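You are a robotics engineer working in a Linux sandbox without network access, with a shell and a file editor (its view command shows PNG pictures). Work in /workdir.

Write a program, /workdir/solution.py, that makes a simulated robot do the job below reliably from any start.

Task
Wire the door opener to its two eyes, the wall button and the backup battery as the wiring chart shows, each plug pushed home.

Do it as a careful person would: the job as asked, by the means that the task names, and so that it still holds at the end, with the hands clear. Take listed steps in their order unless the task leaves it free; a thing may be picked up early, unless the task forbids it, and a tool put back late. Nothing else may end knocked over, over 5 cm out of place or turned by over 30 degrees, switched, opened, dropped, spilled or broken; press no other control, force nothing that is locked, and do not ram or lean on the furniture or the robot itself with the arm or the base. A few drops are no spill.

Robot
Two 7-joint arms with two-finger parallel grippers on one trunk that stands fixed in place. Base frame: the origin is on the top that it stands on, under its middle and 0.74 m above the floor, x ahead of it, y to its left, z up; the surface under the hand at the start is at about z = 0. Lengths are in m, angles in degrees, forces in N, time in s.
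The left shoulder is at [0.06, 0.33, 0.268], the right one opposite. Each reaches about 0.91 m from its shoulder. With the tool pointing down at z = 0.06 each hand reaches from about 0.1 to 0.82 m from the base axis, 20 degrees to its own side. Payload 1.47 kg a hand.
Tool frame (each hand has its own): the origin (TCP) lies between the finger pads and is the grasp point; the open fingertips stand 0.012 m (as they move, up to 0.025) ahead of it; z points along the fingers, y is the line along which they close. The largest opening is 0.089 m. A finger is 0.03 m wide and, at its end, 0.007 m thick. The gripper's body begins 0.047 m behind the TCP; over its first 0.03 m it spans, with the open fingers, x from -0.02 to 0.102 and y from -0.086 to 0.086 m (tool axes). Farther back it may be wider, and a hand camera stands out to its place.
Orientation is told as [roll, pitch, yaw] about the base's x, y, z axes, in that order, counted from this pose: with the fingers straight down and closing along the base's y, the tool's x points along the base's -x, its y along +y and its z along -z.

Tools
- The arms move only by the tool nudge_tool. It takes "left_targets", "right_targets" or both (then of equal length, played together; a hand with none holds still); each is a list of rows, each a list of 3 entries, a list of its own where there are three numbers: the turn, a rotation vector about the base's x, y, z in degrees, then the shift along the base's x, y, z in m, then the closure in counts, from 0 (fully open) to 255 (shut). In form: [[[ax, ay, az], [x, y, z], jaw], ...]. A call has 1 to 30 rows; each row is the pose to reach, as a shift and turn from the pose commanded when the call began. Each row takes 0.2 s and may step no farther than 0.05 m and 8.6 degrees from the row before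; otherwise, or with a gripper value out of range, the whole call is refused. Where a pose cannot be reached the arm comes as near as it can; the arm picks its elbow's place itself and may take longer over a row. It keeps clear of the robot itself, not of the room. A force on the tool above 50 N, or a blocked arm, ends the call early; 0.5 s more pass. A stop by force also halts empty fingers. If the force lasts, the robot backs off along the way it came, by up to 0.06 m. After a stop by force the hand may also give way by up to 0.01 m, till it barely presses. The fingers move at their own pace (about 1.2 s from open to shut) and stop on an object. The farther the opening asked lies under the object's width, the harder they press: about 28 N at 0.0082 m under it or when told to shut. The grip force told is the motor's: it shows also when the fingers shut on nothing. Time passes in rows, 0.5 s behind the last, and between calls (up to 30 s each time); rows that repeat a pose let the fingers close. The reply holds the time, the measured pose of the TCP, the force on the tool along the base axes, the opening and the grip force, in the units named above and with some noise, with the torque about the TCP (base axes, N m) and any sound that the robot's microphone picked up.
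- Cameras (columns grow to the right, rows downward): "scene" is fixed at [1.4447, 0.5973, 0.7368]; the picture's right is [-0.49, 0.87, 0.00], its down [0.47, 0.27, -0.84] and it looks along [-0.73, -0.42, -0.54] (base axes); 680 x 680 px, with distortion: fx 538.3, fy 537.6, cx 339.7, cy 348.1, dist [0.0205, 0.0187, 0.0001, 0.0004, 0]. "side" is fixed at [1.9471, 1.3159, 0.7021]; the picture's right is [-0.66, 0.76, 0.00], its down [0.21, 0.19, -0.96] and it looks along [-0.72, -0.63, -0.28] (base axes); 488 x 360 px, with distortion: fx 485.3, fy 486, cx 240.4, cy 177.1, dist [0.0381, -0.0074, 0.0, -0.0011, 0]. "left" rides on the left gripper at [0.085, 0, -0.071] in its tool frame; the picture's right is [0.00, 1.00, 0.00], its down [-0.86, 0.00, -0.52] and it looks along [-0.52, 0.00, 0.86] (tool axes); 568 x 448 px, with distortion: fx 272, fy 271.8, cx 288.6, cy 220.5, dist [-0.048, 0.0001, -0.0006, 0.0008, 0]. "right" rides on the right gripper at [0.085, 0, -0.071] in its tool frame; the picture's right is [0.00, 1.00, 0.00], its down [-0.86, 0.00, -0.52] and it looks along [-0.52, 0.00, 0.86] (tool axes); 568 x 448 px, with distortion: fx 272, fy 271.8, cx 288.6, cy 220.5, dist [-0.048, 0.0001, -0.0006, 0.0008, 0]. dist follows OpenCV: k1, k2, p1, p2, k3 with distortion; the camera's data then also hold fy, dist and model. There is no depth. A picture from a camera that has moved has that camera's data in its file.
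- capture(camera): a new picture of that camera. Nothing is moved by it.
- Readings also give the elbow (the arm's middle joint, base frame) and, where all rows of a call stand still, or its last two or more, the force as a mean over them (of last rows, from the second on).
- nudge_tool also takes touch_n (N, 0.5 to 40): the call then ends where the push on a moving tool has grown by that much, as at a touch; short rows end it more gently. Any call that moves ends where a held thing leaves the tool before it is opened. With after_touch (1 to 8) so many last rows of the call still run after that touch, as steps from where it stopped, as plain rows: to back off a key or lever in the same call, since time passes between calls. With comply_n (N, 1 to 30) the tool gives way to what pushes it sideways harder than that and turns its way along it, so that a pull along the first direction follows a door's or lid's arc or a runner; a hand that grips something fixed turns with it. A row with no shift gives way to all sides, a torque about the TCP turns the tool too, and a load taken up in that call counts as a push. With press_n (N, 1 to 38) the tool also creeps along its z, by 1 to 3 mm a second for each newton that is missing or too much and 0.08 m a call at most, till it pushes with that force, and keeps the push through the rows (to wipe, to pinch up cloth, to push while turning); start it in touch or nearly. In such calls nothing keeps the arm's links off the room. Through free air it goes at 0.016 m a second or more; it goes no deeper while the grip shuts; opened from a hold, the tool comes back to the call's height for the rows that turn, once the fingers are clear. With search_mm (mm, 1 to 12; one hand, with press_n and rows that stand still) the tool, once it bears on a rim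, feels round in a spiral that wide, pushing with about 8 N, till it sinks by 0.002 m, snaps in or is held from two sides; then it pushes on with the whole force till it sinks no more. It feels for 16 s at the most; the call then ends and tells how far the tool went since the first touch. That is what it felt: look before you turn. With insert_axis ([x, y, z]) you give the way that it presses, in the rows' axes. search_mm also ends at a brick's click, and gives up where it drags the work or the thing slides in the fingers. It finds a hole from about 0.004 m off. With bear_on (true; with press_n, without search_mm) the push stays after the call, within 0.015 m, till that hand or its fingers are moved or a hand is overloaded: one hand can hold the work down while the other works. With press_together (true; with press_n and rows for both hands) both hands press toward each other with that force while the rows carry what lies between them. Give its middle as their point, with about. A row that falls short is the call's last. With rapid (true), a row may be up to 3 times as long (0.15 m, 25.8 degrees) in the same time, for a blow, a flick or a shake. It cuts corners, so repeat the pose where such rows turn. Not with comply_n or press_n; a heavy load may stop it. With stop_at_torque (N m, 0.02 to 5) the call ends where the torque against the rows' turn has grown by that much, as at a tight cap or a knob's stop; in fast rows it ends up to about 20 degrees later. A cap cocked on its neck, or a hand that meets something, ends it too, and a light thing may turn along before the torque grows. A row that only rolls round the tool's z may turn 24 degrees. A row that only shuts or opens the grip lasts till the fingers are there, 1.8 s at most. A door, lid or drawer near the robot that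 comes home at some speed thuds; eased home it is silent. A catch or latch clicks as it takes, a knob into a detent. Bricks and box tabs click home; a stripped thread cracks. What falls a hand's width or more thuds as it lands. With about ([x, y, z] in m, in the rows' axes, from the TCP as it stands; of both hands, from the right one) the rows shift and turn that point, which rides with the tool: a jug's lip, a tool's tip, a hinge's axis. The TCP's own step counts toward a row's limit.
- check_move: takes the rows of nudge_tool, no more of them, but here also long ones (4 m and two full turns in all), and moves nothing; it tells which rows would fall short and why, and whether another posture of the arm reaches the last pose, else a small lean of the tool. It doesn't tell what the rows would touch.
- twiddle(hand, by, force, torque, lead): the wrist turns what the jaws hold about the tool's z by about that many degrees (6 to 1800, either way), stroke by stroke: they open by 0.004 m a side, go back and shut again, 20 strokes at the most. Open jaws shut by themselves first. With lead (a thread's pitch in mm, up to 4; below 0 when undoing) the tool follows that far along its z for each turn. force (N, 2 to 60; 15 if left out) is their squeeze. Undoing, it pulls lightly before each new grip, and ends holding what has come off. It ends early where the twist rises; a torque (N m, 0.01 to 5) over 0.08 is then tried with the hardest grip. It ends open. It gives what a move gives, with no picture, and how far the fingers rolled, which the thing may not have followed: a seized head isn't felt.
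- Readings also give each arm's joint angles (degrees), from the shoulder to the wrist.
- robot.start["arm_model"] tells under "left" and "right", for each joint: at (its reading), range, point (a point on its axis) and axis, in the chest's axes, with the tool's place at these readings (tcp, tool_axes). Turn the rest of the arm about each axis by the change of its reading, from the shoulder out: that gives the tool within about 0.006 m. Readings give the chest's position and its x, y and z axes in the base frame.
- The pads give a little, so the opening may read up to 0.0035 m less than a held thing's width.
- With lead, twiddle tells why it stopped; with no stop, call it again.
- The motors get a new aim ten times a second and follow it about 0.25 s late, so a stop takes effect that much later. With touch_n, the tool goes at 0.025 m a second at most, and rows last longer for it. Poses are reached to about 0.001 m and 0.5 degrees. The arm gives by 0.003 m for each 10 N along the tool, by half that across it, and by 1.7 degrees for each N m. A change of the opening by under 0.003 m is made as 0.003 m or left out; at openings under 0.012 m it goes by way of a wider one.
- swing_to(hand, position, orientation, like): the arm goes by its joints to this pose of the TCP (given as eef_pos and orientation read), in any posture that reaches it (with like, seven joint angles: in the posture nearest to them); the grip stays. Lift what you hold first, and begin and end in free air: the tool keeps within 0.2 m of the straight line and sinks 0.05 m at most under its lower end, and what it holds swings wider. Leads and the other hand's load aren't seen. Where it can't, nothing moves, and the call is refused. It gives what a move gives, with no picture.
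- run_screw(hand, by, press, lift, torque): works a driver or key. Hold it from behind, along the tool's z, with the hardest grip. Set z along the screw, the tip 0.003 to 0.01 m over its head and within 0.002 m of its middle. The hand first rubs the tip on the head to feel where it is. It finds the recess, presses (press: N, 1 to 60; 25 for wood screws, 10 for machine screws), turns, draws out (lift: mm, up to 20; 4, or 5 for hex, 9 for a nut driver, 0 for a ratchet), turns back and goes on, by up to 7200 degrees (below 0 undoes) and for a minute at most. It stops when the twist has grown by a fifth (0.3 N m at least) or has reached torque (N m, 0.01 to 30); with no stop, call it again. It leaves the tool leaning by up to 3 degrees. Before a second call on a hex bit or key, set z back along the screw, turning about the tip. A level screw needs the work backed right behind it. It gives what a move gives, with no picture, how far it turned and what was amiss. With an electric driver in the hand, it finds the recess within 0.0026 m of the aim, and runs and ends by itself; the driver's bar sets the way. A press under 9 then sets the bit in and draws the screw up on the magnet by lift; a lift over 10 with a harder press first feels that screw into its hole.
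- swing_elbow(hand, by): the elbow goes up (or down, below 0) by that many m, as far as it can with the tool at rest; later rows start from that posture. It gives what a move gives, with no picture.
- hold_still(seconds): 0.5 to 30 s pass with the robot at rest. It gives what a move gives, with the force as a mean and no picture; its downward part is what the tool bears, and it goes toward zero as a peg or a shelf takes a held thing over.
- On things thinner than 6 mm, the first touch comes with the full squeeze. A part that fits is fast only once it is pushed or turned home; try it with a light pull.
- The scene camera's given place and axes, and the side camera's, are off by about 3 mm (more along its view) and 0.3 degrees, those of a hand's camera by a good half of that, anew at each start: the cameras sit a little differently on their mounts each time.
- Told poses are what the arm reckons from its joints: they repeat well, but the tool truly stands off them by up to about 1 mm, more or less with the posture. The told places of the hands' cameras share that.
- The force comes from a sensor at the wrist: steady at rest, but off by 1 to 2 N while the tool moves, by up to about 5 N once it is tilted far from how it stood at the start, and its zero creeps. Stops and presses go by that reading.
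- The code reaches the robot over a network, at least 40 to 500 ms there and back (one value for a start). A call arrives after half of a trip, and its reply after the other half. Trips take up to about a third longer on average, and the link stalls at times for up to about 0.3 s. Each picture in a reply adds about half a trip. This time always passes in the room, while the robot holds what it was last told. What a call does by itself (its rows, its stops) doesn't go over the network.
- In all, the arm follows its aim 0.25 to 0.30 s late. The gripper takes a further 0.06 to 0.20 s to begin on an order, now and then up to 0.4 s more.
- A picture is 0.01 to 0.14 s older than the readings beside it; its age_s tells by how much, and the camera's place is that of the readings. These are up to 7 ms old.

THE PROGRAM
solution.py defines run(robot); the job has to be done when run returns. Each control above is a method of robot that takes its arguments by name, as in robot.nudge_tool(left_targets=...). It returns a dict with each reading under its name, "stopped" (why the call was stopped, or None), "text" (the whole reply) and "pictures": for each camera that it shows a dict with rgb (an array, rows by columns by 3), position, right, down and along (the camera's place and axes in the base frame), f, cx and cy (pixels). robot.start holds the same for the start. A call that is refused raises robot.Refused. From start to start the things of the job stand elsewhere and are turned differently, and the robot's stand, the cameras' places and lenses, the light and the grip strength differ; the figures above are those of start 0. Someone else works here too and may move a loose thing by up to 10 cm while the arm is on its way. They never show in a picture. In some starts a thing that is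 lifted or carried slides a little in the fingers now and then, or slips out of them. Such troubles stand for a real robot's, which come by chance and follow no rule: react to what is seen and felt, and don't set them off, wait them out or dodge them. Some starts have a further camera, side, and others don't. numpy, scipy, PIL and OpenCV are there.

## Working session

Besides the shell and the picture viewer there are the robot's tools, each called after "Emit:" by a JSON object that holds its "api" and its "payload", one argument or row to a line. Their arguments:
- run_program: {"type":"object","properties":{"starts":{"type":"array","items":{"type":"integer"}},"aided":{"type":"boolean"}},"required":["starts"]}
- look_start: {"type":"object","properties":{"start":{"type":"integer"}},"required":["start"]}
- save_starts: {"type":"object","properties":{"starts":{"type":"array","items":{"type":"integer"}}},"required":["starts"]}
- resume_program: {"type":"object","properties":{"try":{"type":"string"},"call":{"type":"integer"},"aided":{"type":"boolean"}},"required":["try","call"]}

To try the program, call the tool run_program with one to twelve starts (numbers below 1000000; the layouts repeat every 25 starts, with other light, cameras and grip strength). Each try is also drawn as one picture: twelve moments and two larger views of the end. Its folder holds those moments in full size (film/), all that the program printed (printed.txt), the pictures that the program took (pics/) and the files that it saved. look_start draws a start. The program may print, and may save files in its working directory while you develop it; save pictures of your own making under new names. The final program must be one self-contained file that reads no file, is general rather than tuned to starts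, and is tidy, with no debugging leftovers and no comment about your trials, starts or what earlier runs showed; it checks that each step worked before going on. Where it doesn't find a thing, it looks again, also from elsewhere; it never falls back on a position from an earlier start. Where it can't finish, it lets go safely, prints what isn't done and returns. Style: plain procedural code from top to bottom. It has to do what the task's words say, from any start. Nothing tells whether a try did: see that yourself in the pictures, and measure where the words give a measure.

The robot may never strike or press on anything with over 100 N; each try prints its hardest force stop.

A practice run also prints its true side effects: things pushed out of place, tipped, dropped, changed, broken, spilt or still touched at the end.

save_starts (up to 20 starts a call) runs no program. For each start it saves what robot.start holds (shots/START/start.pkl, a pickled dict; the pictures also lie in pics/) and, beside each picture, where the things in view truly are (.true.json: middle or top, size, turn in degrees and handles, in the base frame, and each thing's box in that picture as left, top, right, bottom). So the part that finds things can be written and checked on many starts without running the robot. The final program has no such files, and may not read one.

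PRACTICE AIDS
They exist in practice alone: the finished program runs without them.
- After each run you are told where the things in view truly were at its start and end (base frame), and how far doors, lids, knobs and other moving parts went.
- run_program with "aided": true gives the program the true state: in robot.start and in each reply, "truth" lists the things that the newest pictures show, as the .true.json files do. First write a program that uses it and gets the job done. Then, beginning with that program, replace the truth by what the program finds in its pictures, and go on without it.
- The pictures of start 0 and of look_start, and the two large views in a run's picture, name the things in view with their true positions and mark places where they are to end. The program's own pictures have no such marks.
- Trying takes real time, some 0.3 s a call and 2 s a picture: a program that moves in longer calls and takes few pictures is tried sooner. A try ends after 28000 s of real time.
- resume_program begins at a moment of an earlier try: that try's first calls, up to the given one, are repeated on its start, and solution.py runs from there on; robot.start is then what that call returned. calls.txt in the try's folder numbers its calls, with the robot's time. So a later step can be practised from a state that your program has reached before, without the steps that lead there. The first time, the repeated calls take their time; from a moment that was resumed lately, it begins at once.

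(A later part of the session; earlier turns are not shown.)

View /workdir/v/sc0.png

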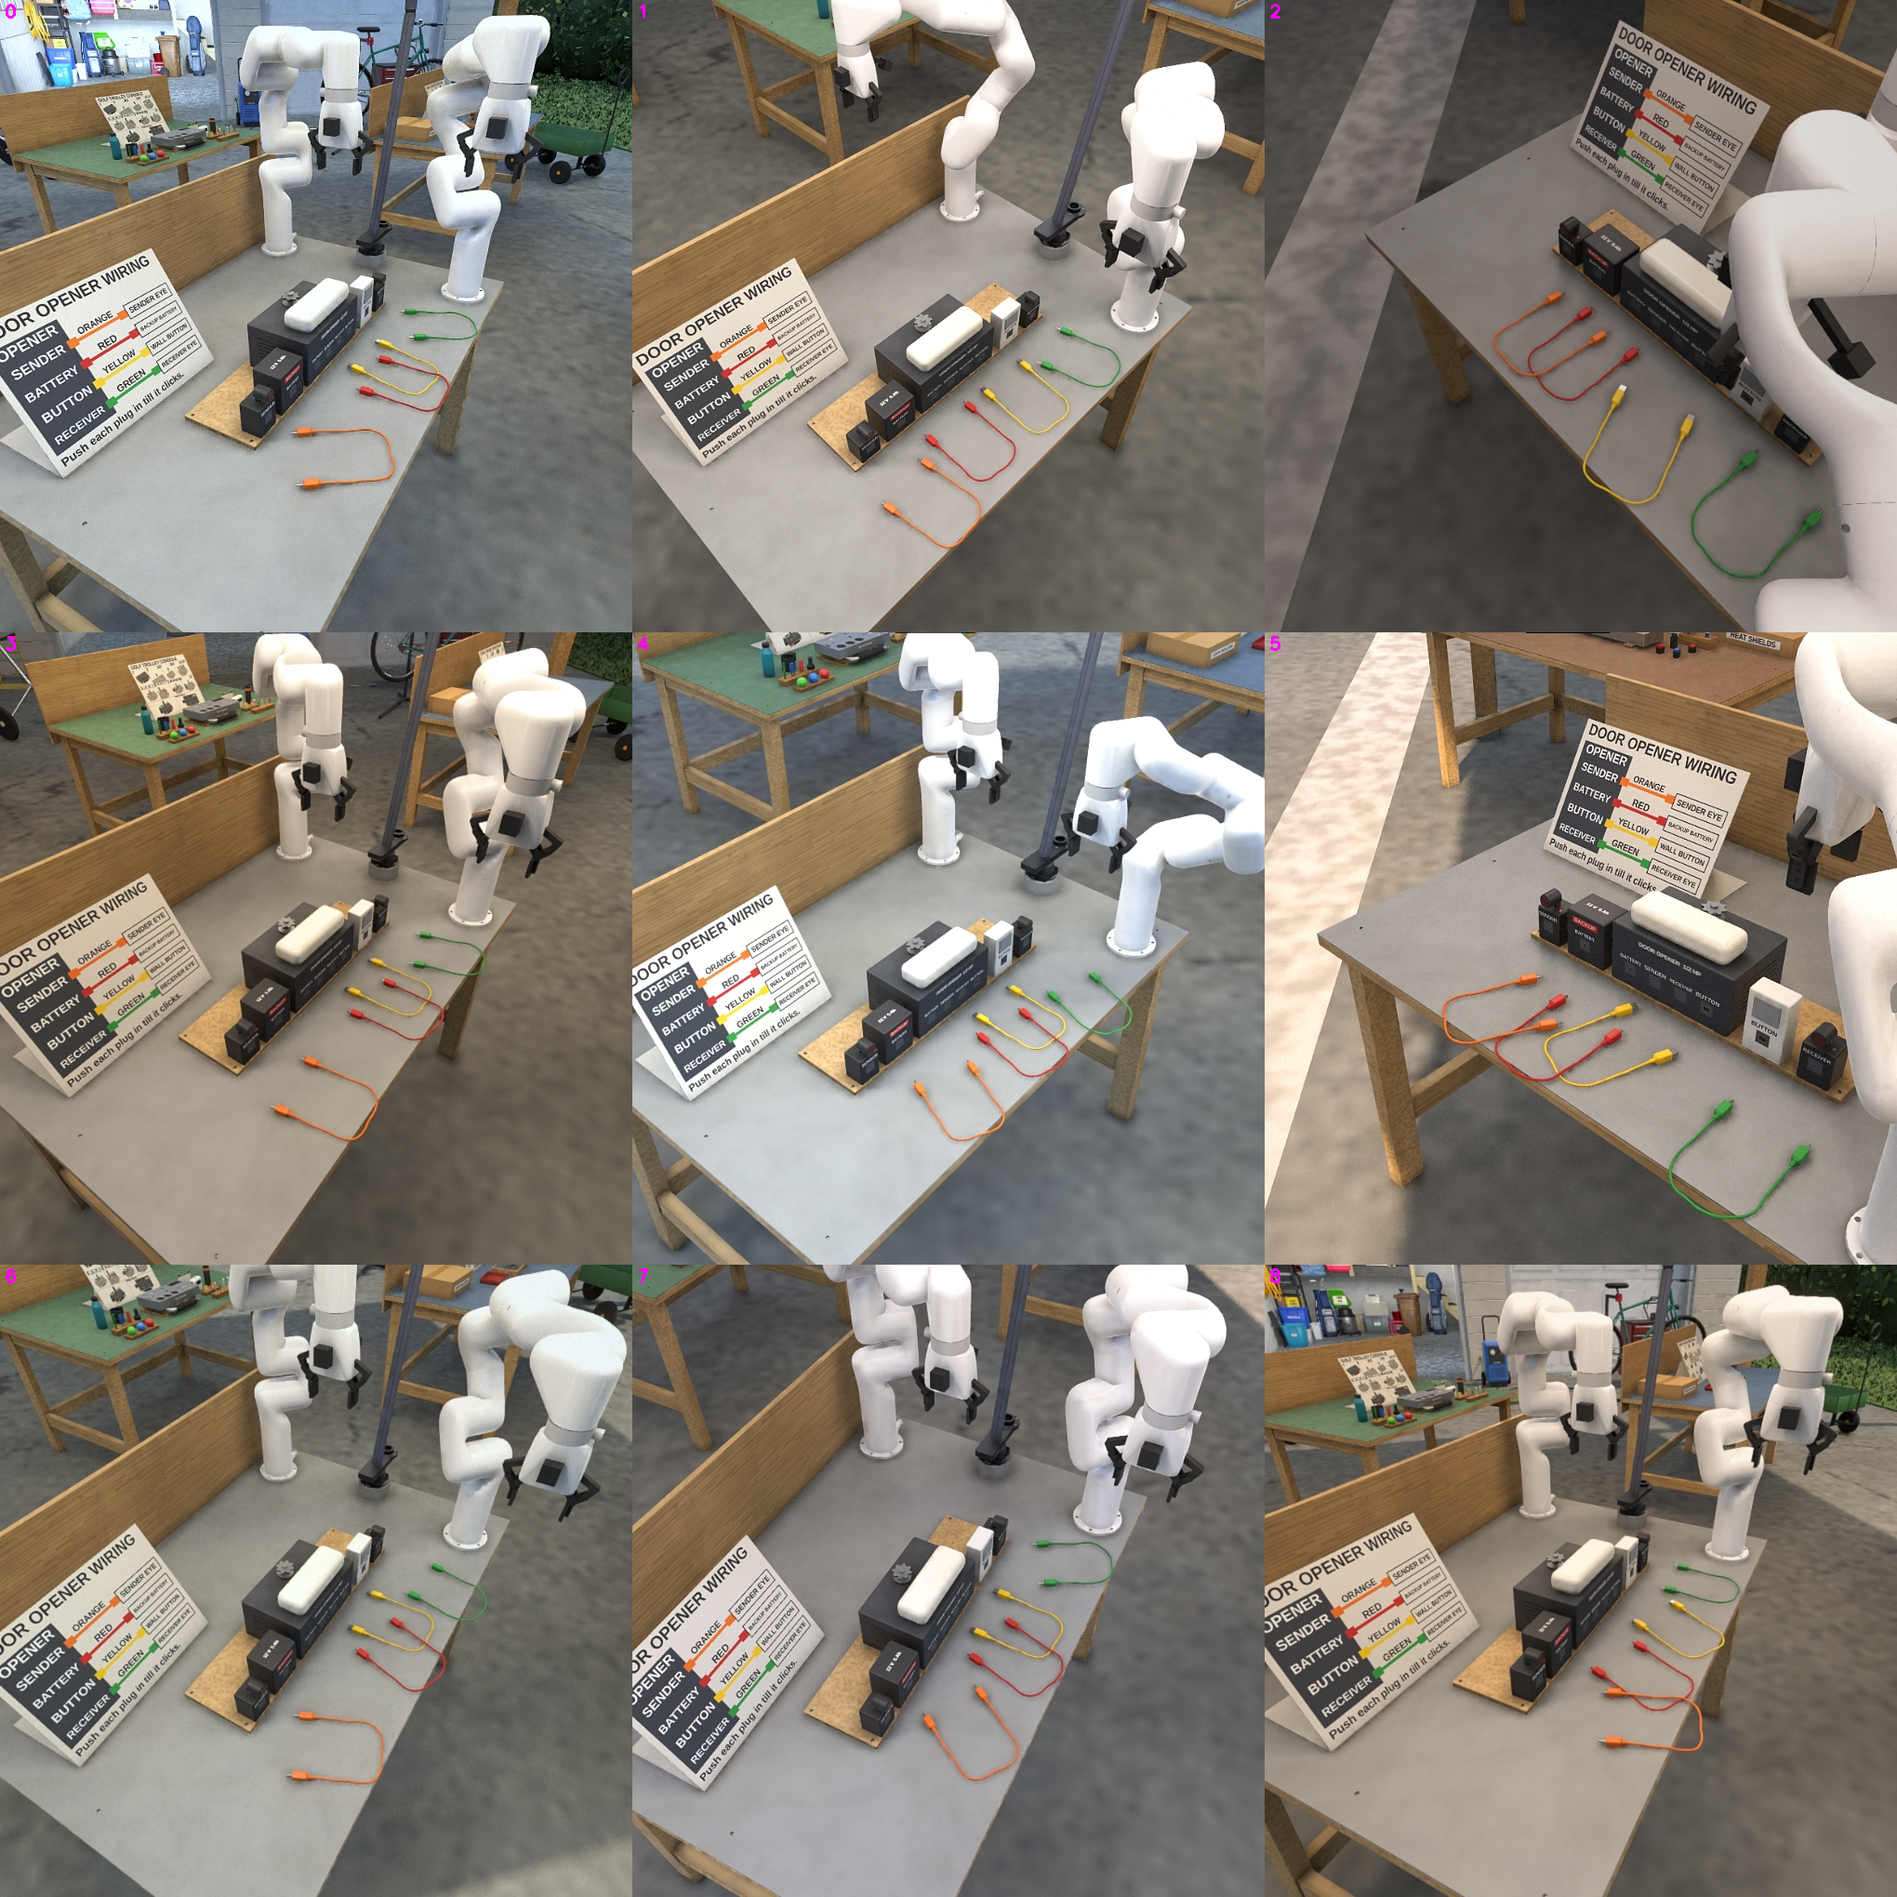

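View /workdir/v/sc9.png

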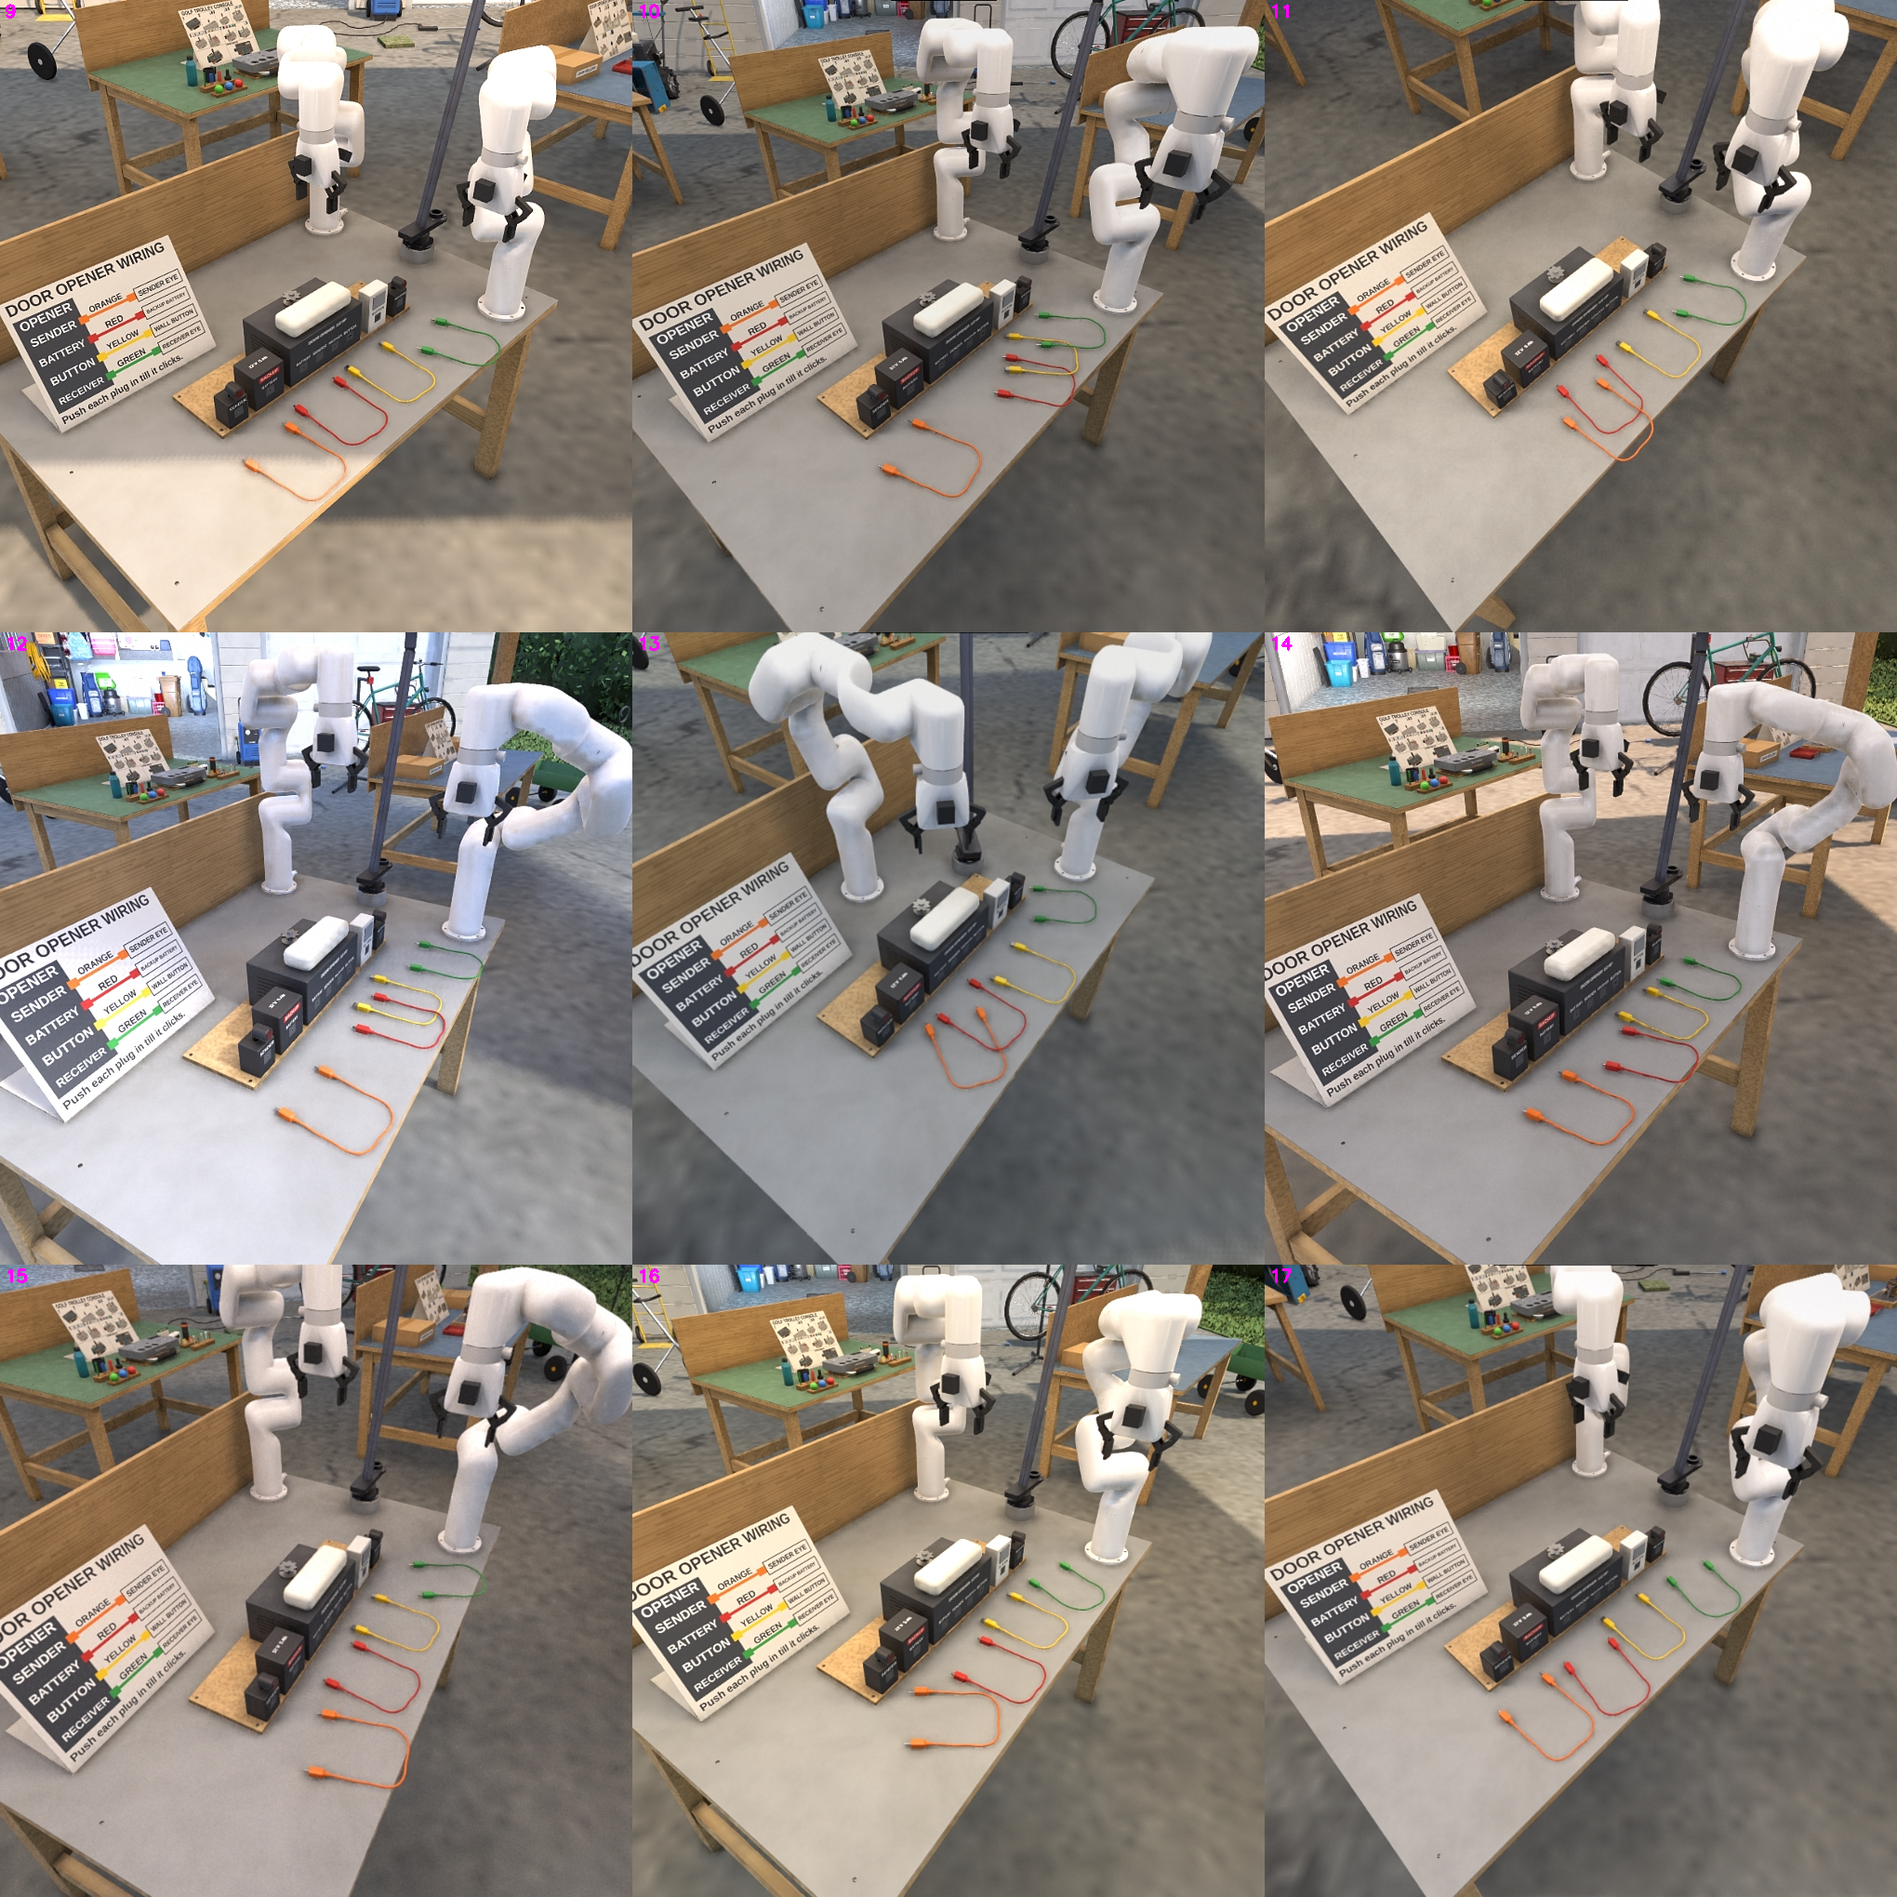

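View /workdir/v/sc18.png

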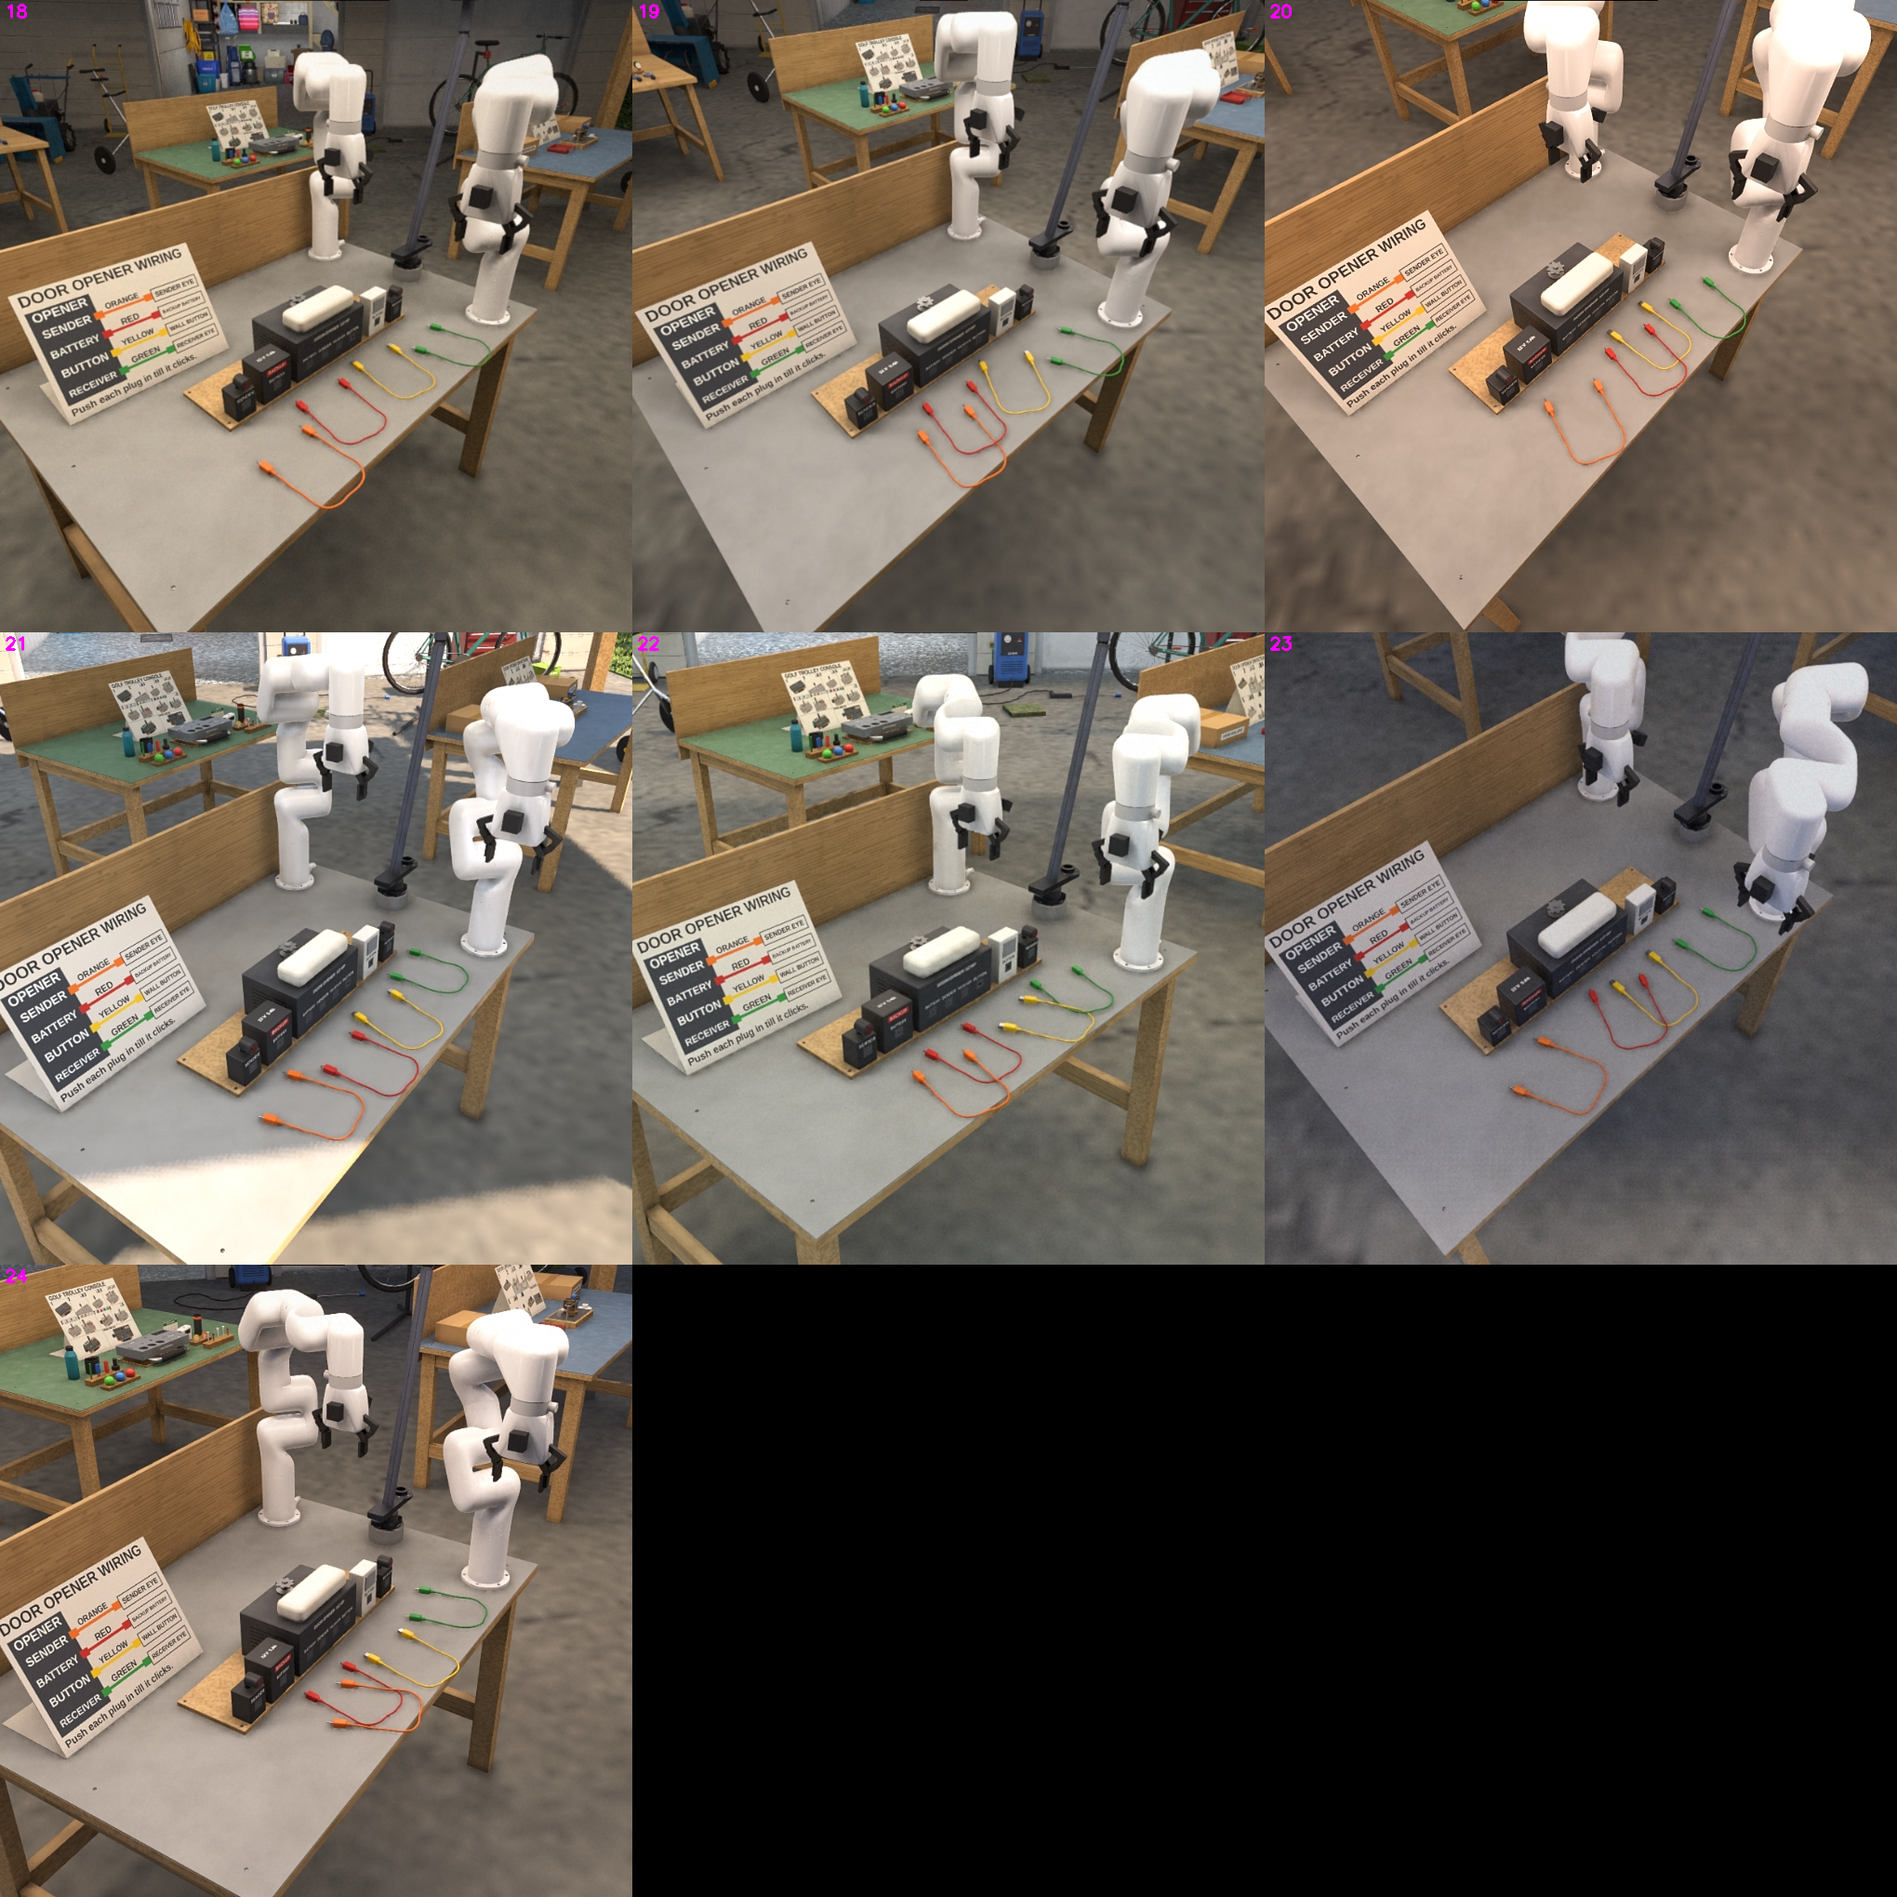

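```bash
cd /workdir; python3 -c "
import json,pickle,numpy as np
for s in range(25):
    d=pickle.load(open(f'shots/{s}/start.pkl','rb'))
    T={}
    for c in ['scene','side','left','right']:
        for t in json.load(open(f'shots/{s}/pics/000_{c}.true.json'))['things']:
            if 'plug' in t['name'] : T[(t['name'][0],tuple(t['centre'][:2]))]=t['yaw']
            elif 'lead' not in t['name']: print(t)
    print(s,d['left_eef_pos'],d['right_eef_pos'],d['left_orientation'],d['chest position'],d['arm_model']['left']['point'][0],d['pictures']['left']['f'],d['pictures']['left']['rgb'].shape,d['pictures']['scene']['rgb'].shape)
    print('    ',' '.join(f'{k[0]}({k[1][0]:.3f},{k[1][1]:.3f},{(v%360)-180:.0f})' for k,v in sorted(T.items())))
"
```

```text
0 [0.3064, 0.3914, 0.431] [0.3182, 0.029, 0.4004] [0.0, 0.0, 0.0] [-0.0001, 0.0, 0.2681] [0.06, 0.33, 0.0] 272.0 (448, 568, 3) (680, 680, 3)
     g(0.252,0.233,31) g(0.363,0.300,31) o(0.811,0.213,36) o(0.916,0.291,36) r(0.501,0.262,5) r(0.631,0.272,5) y(0.439,0.235,-7) y(0.568,0.219,-7)
1 [0.3881, 0.4286, 0.4604] [0.3411, -0.415, 0.4361] [-0.1, 0.0, -0.1] [0.0003, 0.0, 0.2681] [0.06, 0.33, 0.0] 272.0 (448, 568, 3) (680, 680, 3)
     g(0.239,0.234,16) g(0.364,0.269,16) o(0.770,0.254,9) o(0.899,0.274,9) r(0.591,0.220,0) r(0.721,0.220,0) y(0.402,0.233,-3) y(0.532,0.226,-3)
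2 [0.3326, 0.322, 0.4157] [0.3915, 0.0169, 0.3869] [0.0, 0.1, 0.0] [0.0001, -0.0001, 0.268] [0.06, 0.33, 0.0] 272.0 (448, 568, 3) (680, 680, 3)
     g(0.180,0.223,-2) g(0.310,0.219,-2) o(0.660,0.235,-6) o(0.791,0.237,-5) r(0.591,0.220,0) r(0.721,0.220,0) y(0.420,0.252,21) y(0.541,0.300,21)
3 [0.3921, 0.4564, 0.3802] [0.3912, 0.0175, 0.376] [0.0, 0.0, 0.0] [0.0001, 0.0, 0.268] [0.06, 0.33, 0.0] 272.0 (448, 568, 3) (680, 680, 3)
     g(0.234,0.266,19) g(0.357,0.309,19) o(0.779,0.260,10) o(0.907,0.282,10) r(0.465,0.281,3) r(0.603,0.269,8) y(0.414,0.216,4) y(0.544,0.224,4)
4 [0.3702, 0.3583, 0.4306] [0.3203, 0.0118, 0.4409] [0.0, 0.0, 0.0] [0.0001, -0.0, 0.2683] [0.06, 0.33, 0.0] 272.0 (448, 568, 3) (680, 680, 3)
     g(0.243,0.335,-17) g(0.368,0.298,-17) o(0.676,0.299,-22) o(0.796,0.249,-22) r(0.461,0.284,-11) r(0.589,0.260,-11) y(0.411,0.218,0) y(0.541,0.218,0)
5 [0.2757, 0.2781, 0.4568] [0.3877, 0.0537, 0.3579] [0.0, 0.0, 0.0] [0.0001, -0.0, 0.2679] [0.06, 0.33, 0.0] 272.0 (448, 568, 3) (680, 680, 3)
     g(0.226,0.283,0) g(0.356,0.284,0) o(0.684,0.322,-30) o(0.797,0.255,-28) r(0.585,0.273,-2) r(0.716,0.268,-4) y(0.494,0.254,-21) y(0.615,0.208,-21)
6 [0.3524, 0.4951, 0.3766] [0.3195, 0.0168, 0.4643] [0.0, 0.0, 0.1] [-0.0001, 0.0, 0.2681] [0.06, 0.33, 0.0] 272.0 (448, 568, 3) (680, 680, 3)
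     g(0.232,0.310,-6) g(0.361,0.296,-6) o(0.804,0.235,26) o(0.921,0.292,26) r(0.469,0.297,-13) r(0.596,0.268,-13) y(0.409,0.212,5) y(0.539,0.224,5)
7 [0.4039, 0.462, 0.4558] [0.319, 0.0255, 0.4159] [-0.1, 0.0, -0.1] [0.0, -0.0, 0.2682] [0.06, 0.33, 0.0] 272.0 (448, 568, 3) (680, 680, 3)
     g(0.215,0.237,30) g(0.327,0.303,30) o(0.683,0.287,-31) o(0.794,0.221,-31) r(0.482,0.271,-14) r(0.608,0.241,-14) y(0.411,0.218,0) y(0.541,0.218,0)
8 [0.3869, 0.4632, 0.3919] [0.3897, 0.0417, 0.3583] [0.0, -0.1, 0.0] [0.0002, 0.0001, 0.2682] [0.06, 0.33, 0.0] 272.0 (448, 568, 3) (680, 680, 3)
     g(0.219,0.244,3) g(0.349,0.252,3) o(0.769,0.280,22) o(0.884,0.330,23) r(0.607,0.273,-19) r(0.729,0.229,-17) y(0.412,0.296,-24) y(0.531,0.243,-24)
9 [0.3261, 0.3865, 0.3803] [0.4625, 0.0187, 0.363] [0.0, 0.0, 0.0] [0.0, -0.0, 0.2681] [0.06, 0.33, 0.0] 272.0 (448, 568, 3) (680, 680, 3)
     g(0.232,0.252,20) g(0.354,0.297,20) o(0.774,0.241,7) o(0.903,0.257,7) r(0.591,0.220,0) r(0.721,0.220,0) y(0.411,0.218,0) y(0.541,0.218,0)
10 [0.3401, 0.4759, 0.4516] [0.3198, 0.0238, 0.4143] [0.0, 0.0, 0.0] [-0.0001, -0.0001, 0.2681] [0.06, 0.33, 0.0] 272.0 (448, 568, 3) (680, 680, 3)
     g(0.265,0.208,36) g(0.371,0.284,38) o(0.792,0.213,16) o(0.917,0.250,16) r(0.474,0.245,27) r(0.590,0.304,27) y(0.400,0.199,37) y(0.505,0.276,36)
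11 [0.3222, 0.3328, 0.4218] [0.3191, 0.0343, 0.3867] [0.0, 0.0, 0.0] [-0.0001, -0.0, 0.268] [0.06, 0.33, 0.0] 272.0 (448, 568, 3) (680, 680, 3)
     g(0.231,0.226,28) g(0.346,0.287,28) o(0.653,0.278,6) o(0.782,0.292,6) r(0.605,0.234,-4) r(0.735,0.224,-4) y(0.406,0.234,7) y(0.535,0.249,7)
12 [0.3517, 0.3507, 0.3827] [0.3208, 0.0143, 0.4447] [0.0, 0.0, -0.1] [-0.0001, -0.0, 0.268] [0.06, 0.33, 0.0] 272.0 (448, 568, 3) (680, 680, 3)
     g(0.205,0.256,9) g(0.334,0.277,9) o(0.788,0.252,-5) o(0.917,0.241,-5) r(0.503,0.249,6) r(0.632,0.263,6) y(0.431,0.216,6) y(0.560,0.230,6)
13 [0.3564, 0.1628, 0.3911] [0.37, -0.1275, 0.3618] [0.0, 0.0, 0.1] [-0.0001, 0.0001, 0.268] [0.06, 0.33, 0.0] 272.0 (448, 568, 3) (680, 680, 3)
     g(0.143,0.186,-13) g(0.270,0.158,-13) o(0.562,-0.065,-77) o(0.591,-0.192,-77) r(0.473,-0.062,-45) r(0.565,-0.154,-45) y(0.367,0.078,-36) y(0.472,0.001,-36)
14 [0.2779, 0.2763, 0.4198] [0.3208, -0.0025, 0.4597] [0.0, 0.0, -0.1] [0.0, 0.0002, 0.2681] [0.06, 0.33, 0.0] 272.0 (448, 568, 3) (680, 680, 3)
     g(0.223,0.221,0) g(0.353,0.222,0) o(0.787,0.235,4) o(0.917,0.244,4) r(0.585,0.256,16) r(0.709,0.292,16) y(0.411,0.218,0) y(0.541,0.218,0)
15 [0.3237, 0.331, 0.4371] [0.32, -0.0018, 0.4653] [0.0, 0.0, 0.0] [0.0001, 0.0, 0.2681] [0.06, 0.33, 0.0] 272.0 (448, 568, 3) (680, 680, 3)
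     g(0.229,0.258,29) g(0.342,0.321,29) o(0.796,0.253,15) o(0.921,0.288,15) r(0.590,0.236,-4) r(0.720,0.227,-4) y(0.411,0.218,0) y(0.541,0.218,0)
16 [0.3242, 0.4013, 0.414] [0.3914, 0.0177, 0.4266] [0.0, 0.0, 0.0] [0.0002, 0.0, 0.2679] [0.06, 0.33, 0.0] 272.0 (448, 568, 3) (680, 680, 3)
     g(0.202,0.261,-15) g(0.327,0.228,-15) o(0.814,0.210,35) o(0.920,0.286,35) r(0.600,0.244,6) r(0.729,0.258,6) y(0.411,0.218,0) y(0.541,0.218,0)
17 [0.3883, 0.4246, 0.4525] [0.3914, -0.0055, 0.4097] [0.0, 0.0, 0.0] [0.0002, 0.0, 0.268] [0.06, 0.33, 0.0] 272.0 (448, 568, 3) (680, 680, 3)
     g(0.197,0.272,-16) g(0.322,0.236,-16) o(0.781,0.225,2) o(0.910,0.229,2) r(0.597,0.267,-12) r(0.724,0.241,-12) y(0.428,0.223,-4) y(0.558,0.214,-4)
18 [0.4216, 0.4242, 0.3777] [0.3902, 0.0279, 0.3813] [0.0, 0.0, 0.0] [-0.0001, -0.0, 0.268] [0.06, 0.33, 0.0] 272.0 (448, 568, 3) (680, 680, 3)
     g(0.233,0.256,14) g(0.359,0.287,14) o(0.781,0.278,4) o(0.911,0.287,4) r(0.607,0.232,-8) r(0.736,0.214,-8) y(0.402,0.236,-10) y(0.530,0.212,-10)
19 [0.3648, 0.4105, 0.4238] [0.3205, 0.0031, 0.4548] [0.0, 0.0, 0.0] [-0.0001, 0.0001, 0.2679] [0.06, 0.33, 0.0] 272.0 (448, 568, 3) (680, 680, 3)
     g(0.240,0.266,25) g(0.358,0.321,25) o(0.646,0.282,-8) o(0.775,0.262,-9) r(0.587,0.233,-10) r(0.715,0.210,-10) y(0.401,0.266,-28) y(0.516,0.205,-28)
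20 [0.3504, 0.3907, 0.4216] [0.4631, -0.0069, 0.3736] [0.0, 0.0, 0.0] [0.0001, -0.0, 0.2679] [0.06, 0.33, 0.0] 272.0 (448, 568, 3) (680, 680, 3)
     g(0.221,0.290,-10) g(0.349,0.267,-10) o(0.681,0.279,-22) o(0.802,0.231,-22) r(0.464,0.270,-12) r(0.591,0.243,-12) y(0.411,0.218,0) y(0.541,0.218,0)
21 [0.3589, 0.4604, 0.4142] [0.3193, 0.0225, 0.4605] [0.0, 0.0, 0.0] [0.0002, 0.0001, 0.268] [0.06, 0.33, 0.0] 272.0 (448, 568, 3) (680, 680, 3)
     g(0.212,0.195,7) g(0.341,0.210,7) o(0.781,0.212,15) o(0.906,0.247,15) r(0.594,0.256,5) r(0.723,0.266,5) y(0.408,0.250,-11) y(0.536,0.225,-11)
22 [0.3974, 0.4614, 0.3745] [0.387, 0.0598, 0.3363] [0.0, 0.0, 0.0] [-0.0001, -0.0001, 0.268] [0.06, 0.33, 0.0] 272.0 (448, 568, 3) (680, 680, 3)
     g(0.217,0.249,-17) g(0.343,0.213,-13) o(0.671,0.286,-13) o(0.798,0.256,-13) r(0.594,0.218,3) r(0.724,0.224,3) y(0.408,0.246,26) y(0.530,0.284,23)
23 [0.4091, 0.4635, 0.3703] [0.3912, 0.0213, 0.3959] [0.0, 0.0, 0.0] [-0.0, -0.0, 0.2678] [0.06, 0.33, 0.0] 272.0 (448, 568, 3) (680, 680, 3)
     g(0.210,0.231,9) g(0.339,0.250,9) o(0.779,0.219,24) o(0.898,0.272,24) r(0.491,0.262,-23) r(0.611,0.210,-22) y(0.420,0.233,0) y(0.550,0.233,0)
24 [0.3506, 0.4794, 0.4393] [0.3177, 0.0419, 0.4022] [0.1, 0.0, 0.0] [-0.0, -0.0, 0.2679] [0.06, 0.33, 0.0] 272.0 (448, 568, 3) (680, 680, 3)
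     g(0.210,0.225,16) g(0.335,0.260,16) o(0.647,0.250,22) o(0.768,0.302,25) r(0.592,0.224,-4) r(0.724,0.210,-5) y(0.408,0.278,-9) y(0.537,0.256,-9)
```

```bash
cd /workdir; python3 -c "
import cv2
i=cv2.imread('shots/5/pics/000_scene.png')
c=i[240:560,220:680]
cv2.imwrite('v/a.png',cv2.resize(c,None,fx=3.5,fy=3.5,interpolation=cv2.INTER_CUBIC))
"; cat shots/5/pics/000_scene.json; python3 -c "
import pickle
for s in range(25):
    d=pickle.load(open(f'/workdir/shots/{s}/start.pkl','rb'))
    print(s,d['left_joint angles'],d['right_joint angles'],d['pictures']['scene']['position'],d['pictures']['left']['cx'],d['pictures']['left']['dist'][0])
"
```

```text
{"position": [-0.0955, 1.0851, 0.9461], "right": [-0.7356, -0.6774, 0.0], "down": [-0.4002, 0.4345, -0.8069], "along": [0.5466, -0.5935, -0.5907], "f": 917.7, "cx": 339.7, "cy": 348.1, "fy": 916.6, "dist": [0.0205, 0.0187, 0.0001, 0.0004, 0], "model": "radial", "age_s": 0.121}0 [-50.0, -42.2, 18.7, 115.7, 12.9, 104.6, 147.4] [49.0, -5.3, 4.9, 94.4, 0.5, 91.0, -126.2] [1.4447 0.5973 0.7368] 288.6 -0.048
1 [-66.6, -26.5, 33.1, 97.9, 14.6, 104.3, 147.2] [-51.7, -34.5, 20.8, 110.4, 11.8, 102.0, 148.2] [1.2322 0.778  1.2764] 288.6 -0.048
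2 [69.3, -51.4, -32.7, 115.4, -26.5, 109.1, -141.7] [42.1, 1.4, 4.2, 89.1, 0.0, 89.3, -133.6] [0.1717 0.7137 0.9836] 288.6 -0.048
3 [-60.2, -27.2, 28.9, 113.9, 12.8, 90.3, 146.0] [40.7, 1.2, 5.7, 91.3, -0.1, 87.5, -133.5] [1.3155 0.6516 0.8811] 288.6 -0.048
4 [88.1, -58.4, -39.6, 105.5, -38.6, 119.4, -136.7] [47.6, -5.4, 4.7, 87.6, 0.4, 97.8, -127.6] [1.6869 1.072  1.3723] 288.6 -0.048
5 [66.5, -49.1, -21.8, 111.8, -17.9, 114.1, -135.7] [45.6, 5.7, 4.2, 88.9, -0.4, 85.5, -130.2] [-0.0955  1.0851  0.9461] 288.6 -0.048
6 [-50.0, -27.8, 14.9, 117.8, 6.9, 89.3, 143.2] [48.3, -2.8, 4.7, 80.6, 0.2, 102.2, -127.1] [1.2495 0.527  0.9846] 288.6 -0.048
7 [-57.7, -18.7, 27.4, 95.3, 8.7, 101.3, 150.1] [49.2, -5.0, 4.3, 91.5, 0.4, 93.5, -126.5] [1.4015 0.5743 1.3107] 288.6 -0.048
8 [-55.2, -25.7, 24.1, 112.1, 10.2, 91.6, 147.1] [42.8, 4.1, 5.9, 90.8, -0.4, 85.2, -131.2] [1.4798 0.5682 0.7384] 288.6 -0.048
9 [-48.7, -43.1, 21.6, 124.6, 14.6, 96.3, 149.1] [29.2, 12.2, 13.8, 80.1, -2.8, 88.1, -137.2] [1.4595 0.9717 1.0617] 288.6 -0.048
10 [-59.3, -28.5, 20.3, 104.1, 9.8, 102.6, 140.9] [49.2, -5.4, 4.2, 92.1, 0.4, 93.1, -126.6] [1.2638 0.7209 0.8595] 288.6 -0.048
11 [-56.1, -47.4, 27.6, 116.1, 20.9, 106.8, 149.8] [49.1, -5.0, 5.1, 96.4, 0.5, 88.6, -125.7] [1.0917 0.6293 1.0458] 288.6 -0.048
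12 [83.7, -64.2, -39.0, 117.9, -38.4, 114.5, -134.0] [47.7, -4.5, 4.8, 86.0, 0.3, 98.7, -127.4] [1.4392 0.5922 0.7317] 288.6 -0.048
13 [53.8, -26.8, -17.5, 114.2, -7.8, 91.5, -142.1] [56.6, -21.9, -18.5, 115.4, -6.8, 85.5, -140.1] [ 1.2015 -0.2398  0.9599] 288.6 -0.048
14 [58.8, -50.5, -20.4, 120.4, -16.3, 107.6, -139.6] [46.4, -6.0, 4.5, 84.9, 0.6, 101.1, -129.0] [1.6339 0.868  0.8993] 288.6 -0.048
15 [70.9, -51.9, -31.6, 111.4, -26.7, 113.5, -141.1] [46.8, -5.5, 4.3, 83.4, 0.5, 102.1, -128.8] [1.3696 0.5113 0.8756] 288.6 -0.048
16 [-50.3, -40.0, 20.0, 117.5, 13.0, 100.5, 147.7] [42.3, 4.0, 4.3, 79.3, -0.3, 96.6, -133.4] [1.3571 0.6712 0.8442] 288.6 -0.048
17 [-66.5, -27.7, 33.3, 100.0, 15.2, 103.3, 147.2] [39.9, -0.5, 4.5, 87.5, 0.0, 93.0, -135.6] [1.172  0.718  0.9646] 288.6 -0.048
18 [-58.3, -24.5, 33.3, 111.5, 13.1, 89.4, 152.4] [42.3, 2.8, 5.2, 88.4, -0.3, 88.7, -132.5] [1.3187 0.8085 0.7519] 288.6 -0.048
19 [-51.2, -31.7, 23.3, 110.4, 12.1, 99.0, 150.8] [47.5, -5.6, 4.1, 85.4, 0.4, 100.3, -128.4] [1.1623 0.7595 0.9091] 288.6 -0.048
20 [-52.1, -36.4, 24.1, 113.2, 14.3, 100.4, 150.4] [27.8, 9.0, 12.4, 82.3, -2.0, 89.0, -139.9] [1.1335 0.6374 1.0332] 288.6 -0.048
21 [-48.7, -28.3, 17.1, 111.3, 8.0, 95.9, 147.3] [49.1, -2.1, 4.4, 80.5, 0.2, 101.6, -126.5] [1.5883 0.8401 1.0078] 288.6 -0.048
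22 [-42.8, -22.9, 16.6, 114.3, 6.4, 87.8, 152.3] [45.9, 6.1, 4.3, 91.8, -0.4, 82.2, -129.7] [1.8009 1.2515 1.115 ] 288.6 -0.048
23 [-62.2, -24.2, 31.8, 113.0, 12.5, 87.9, 146.8] [41.9, 2.5, 4.9, 86.3, -0.2, 91.0, -133.1] [1.2227 0.8056 1.3331] 288.6 -0.048
24 [-58.9, -27.6, 21.1, 105.7, 9.7, 100.1, 141.7] [50.5, -3.2, 4.6, 91.8, 0.2, 91.4, -124.9] [1.9317 0.9773 1.1927] 288.6 -0.048
```

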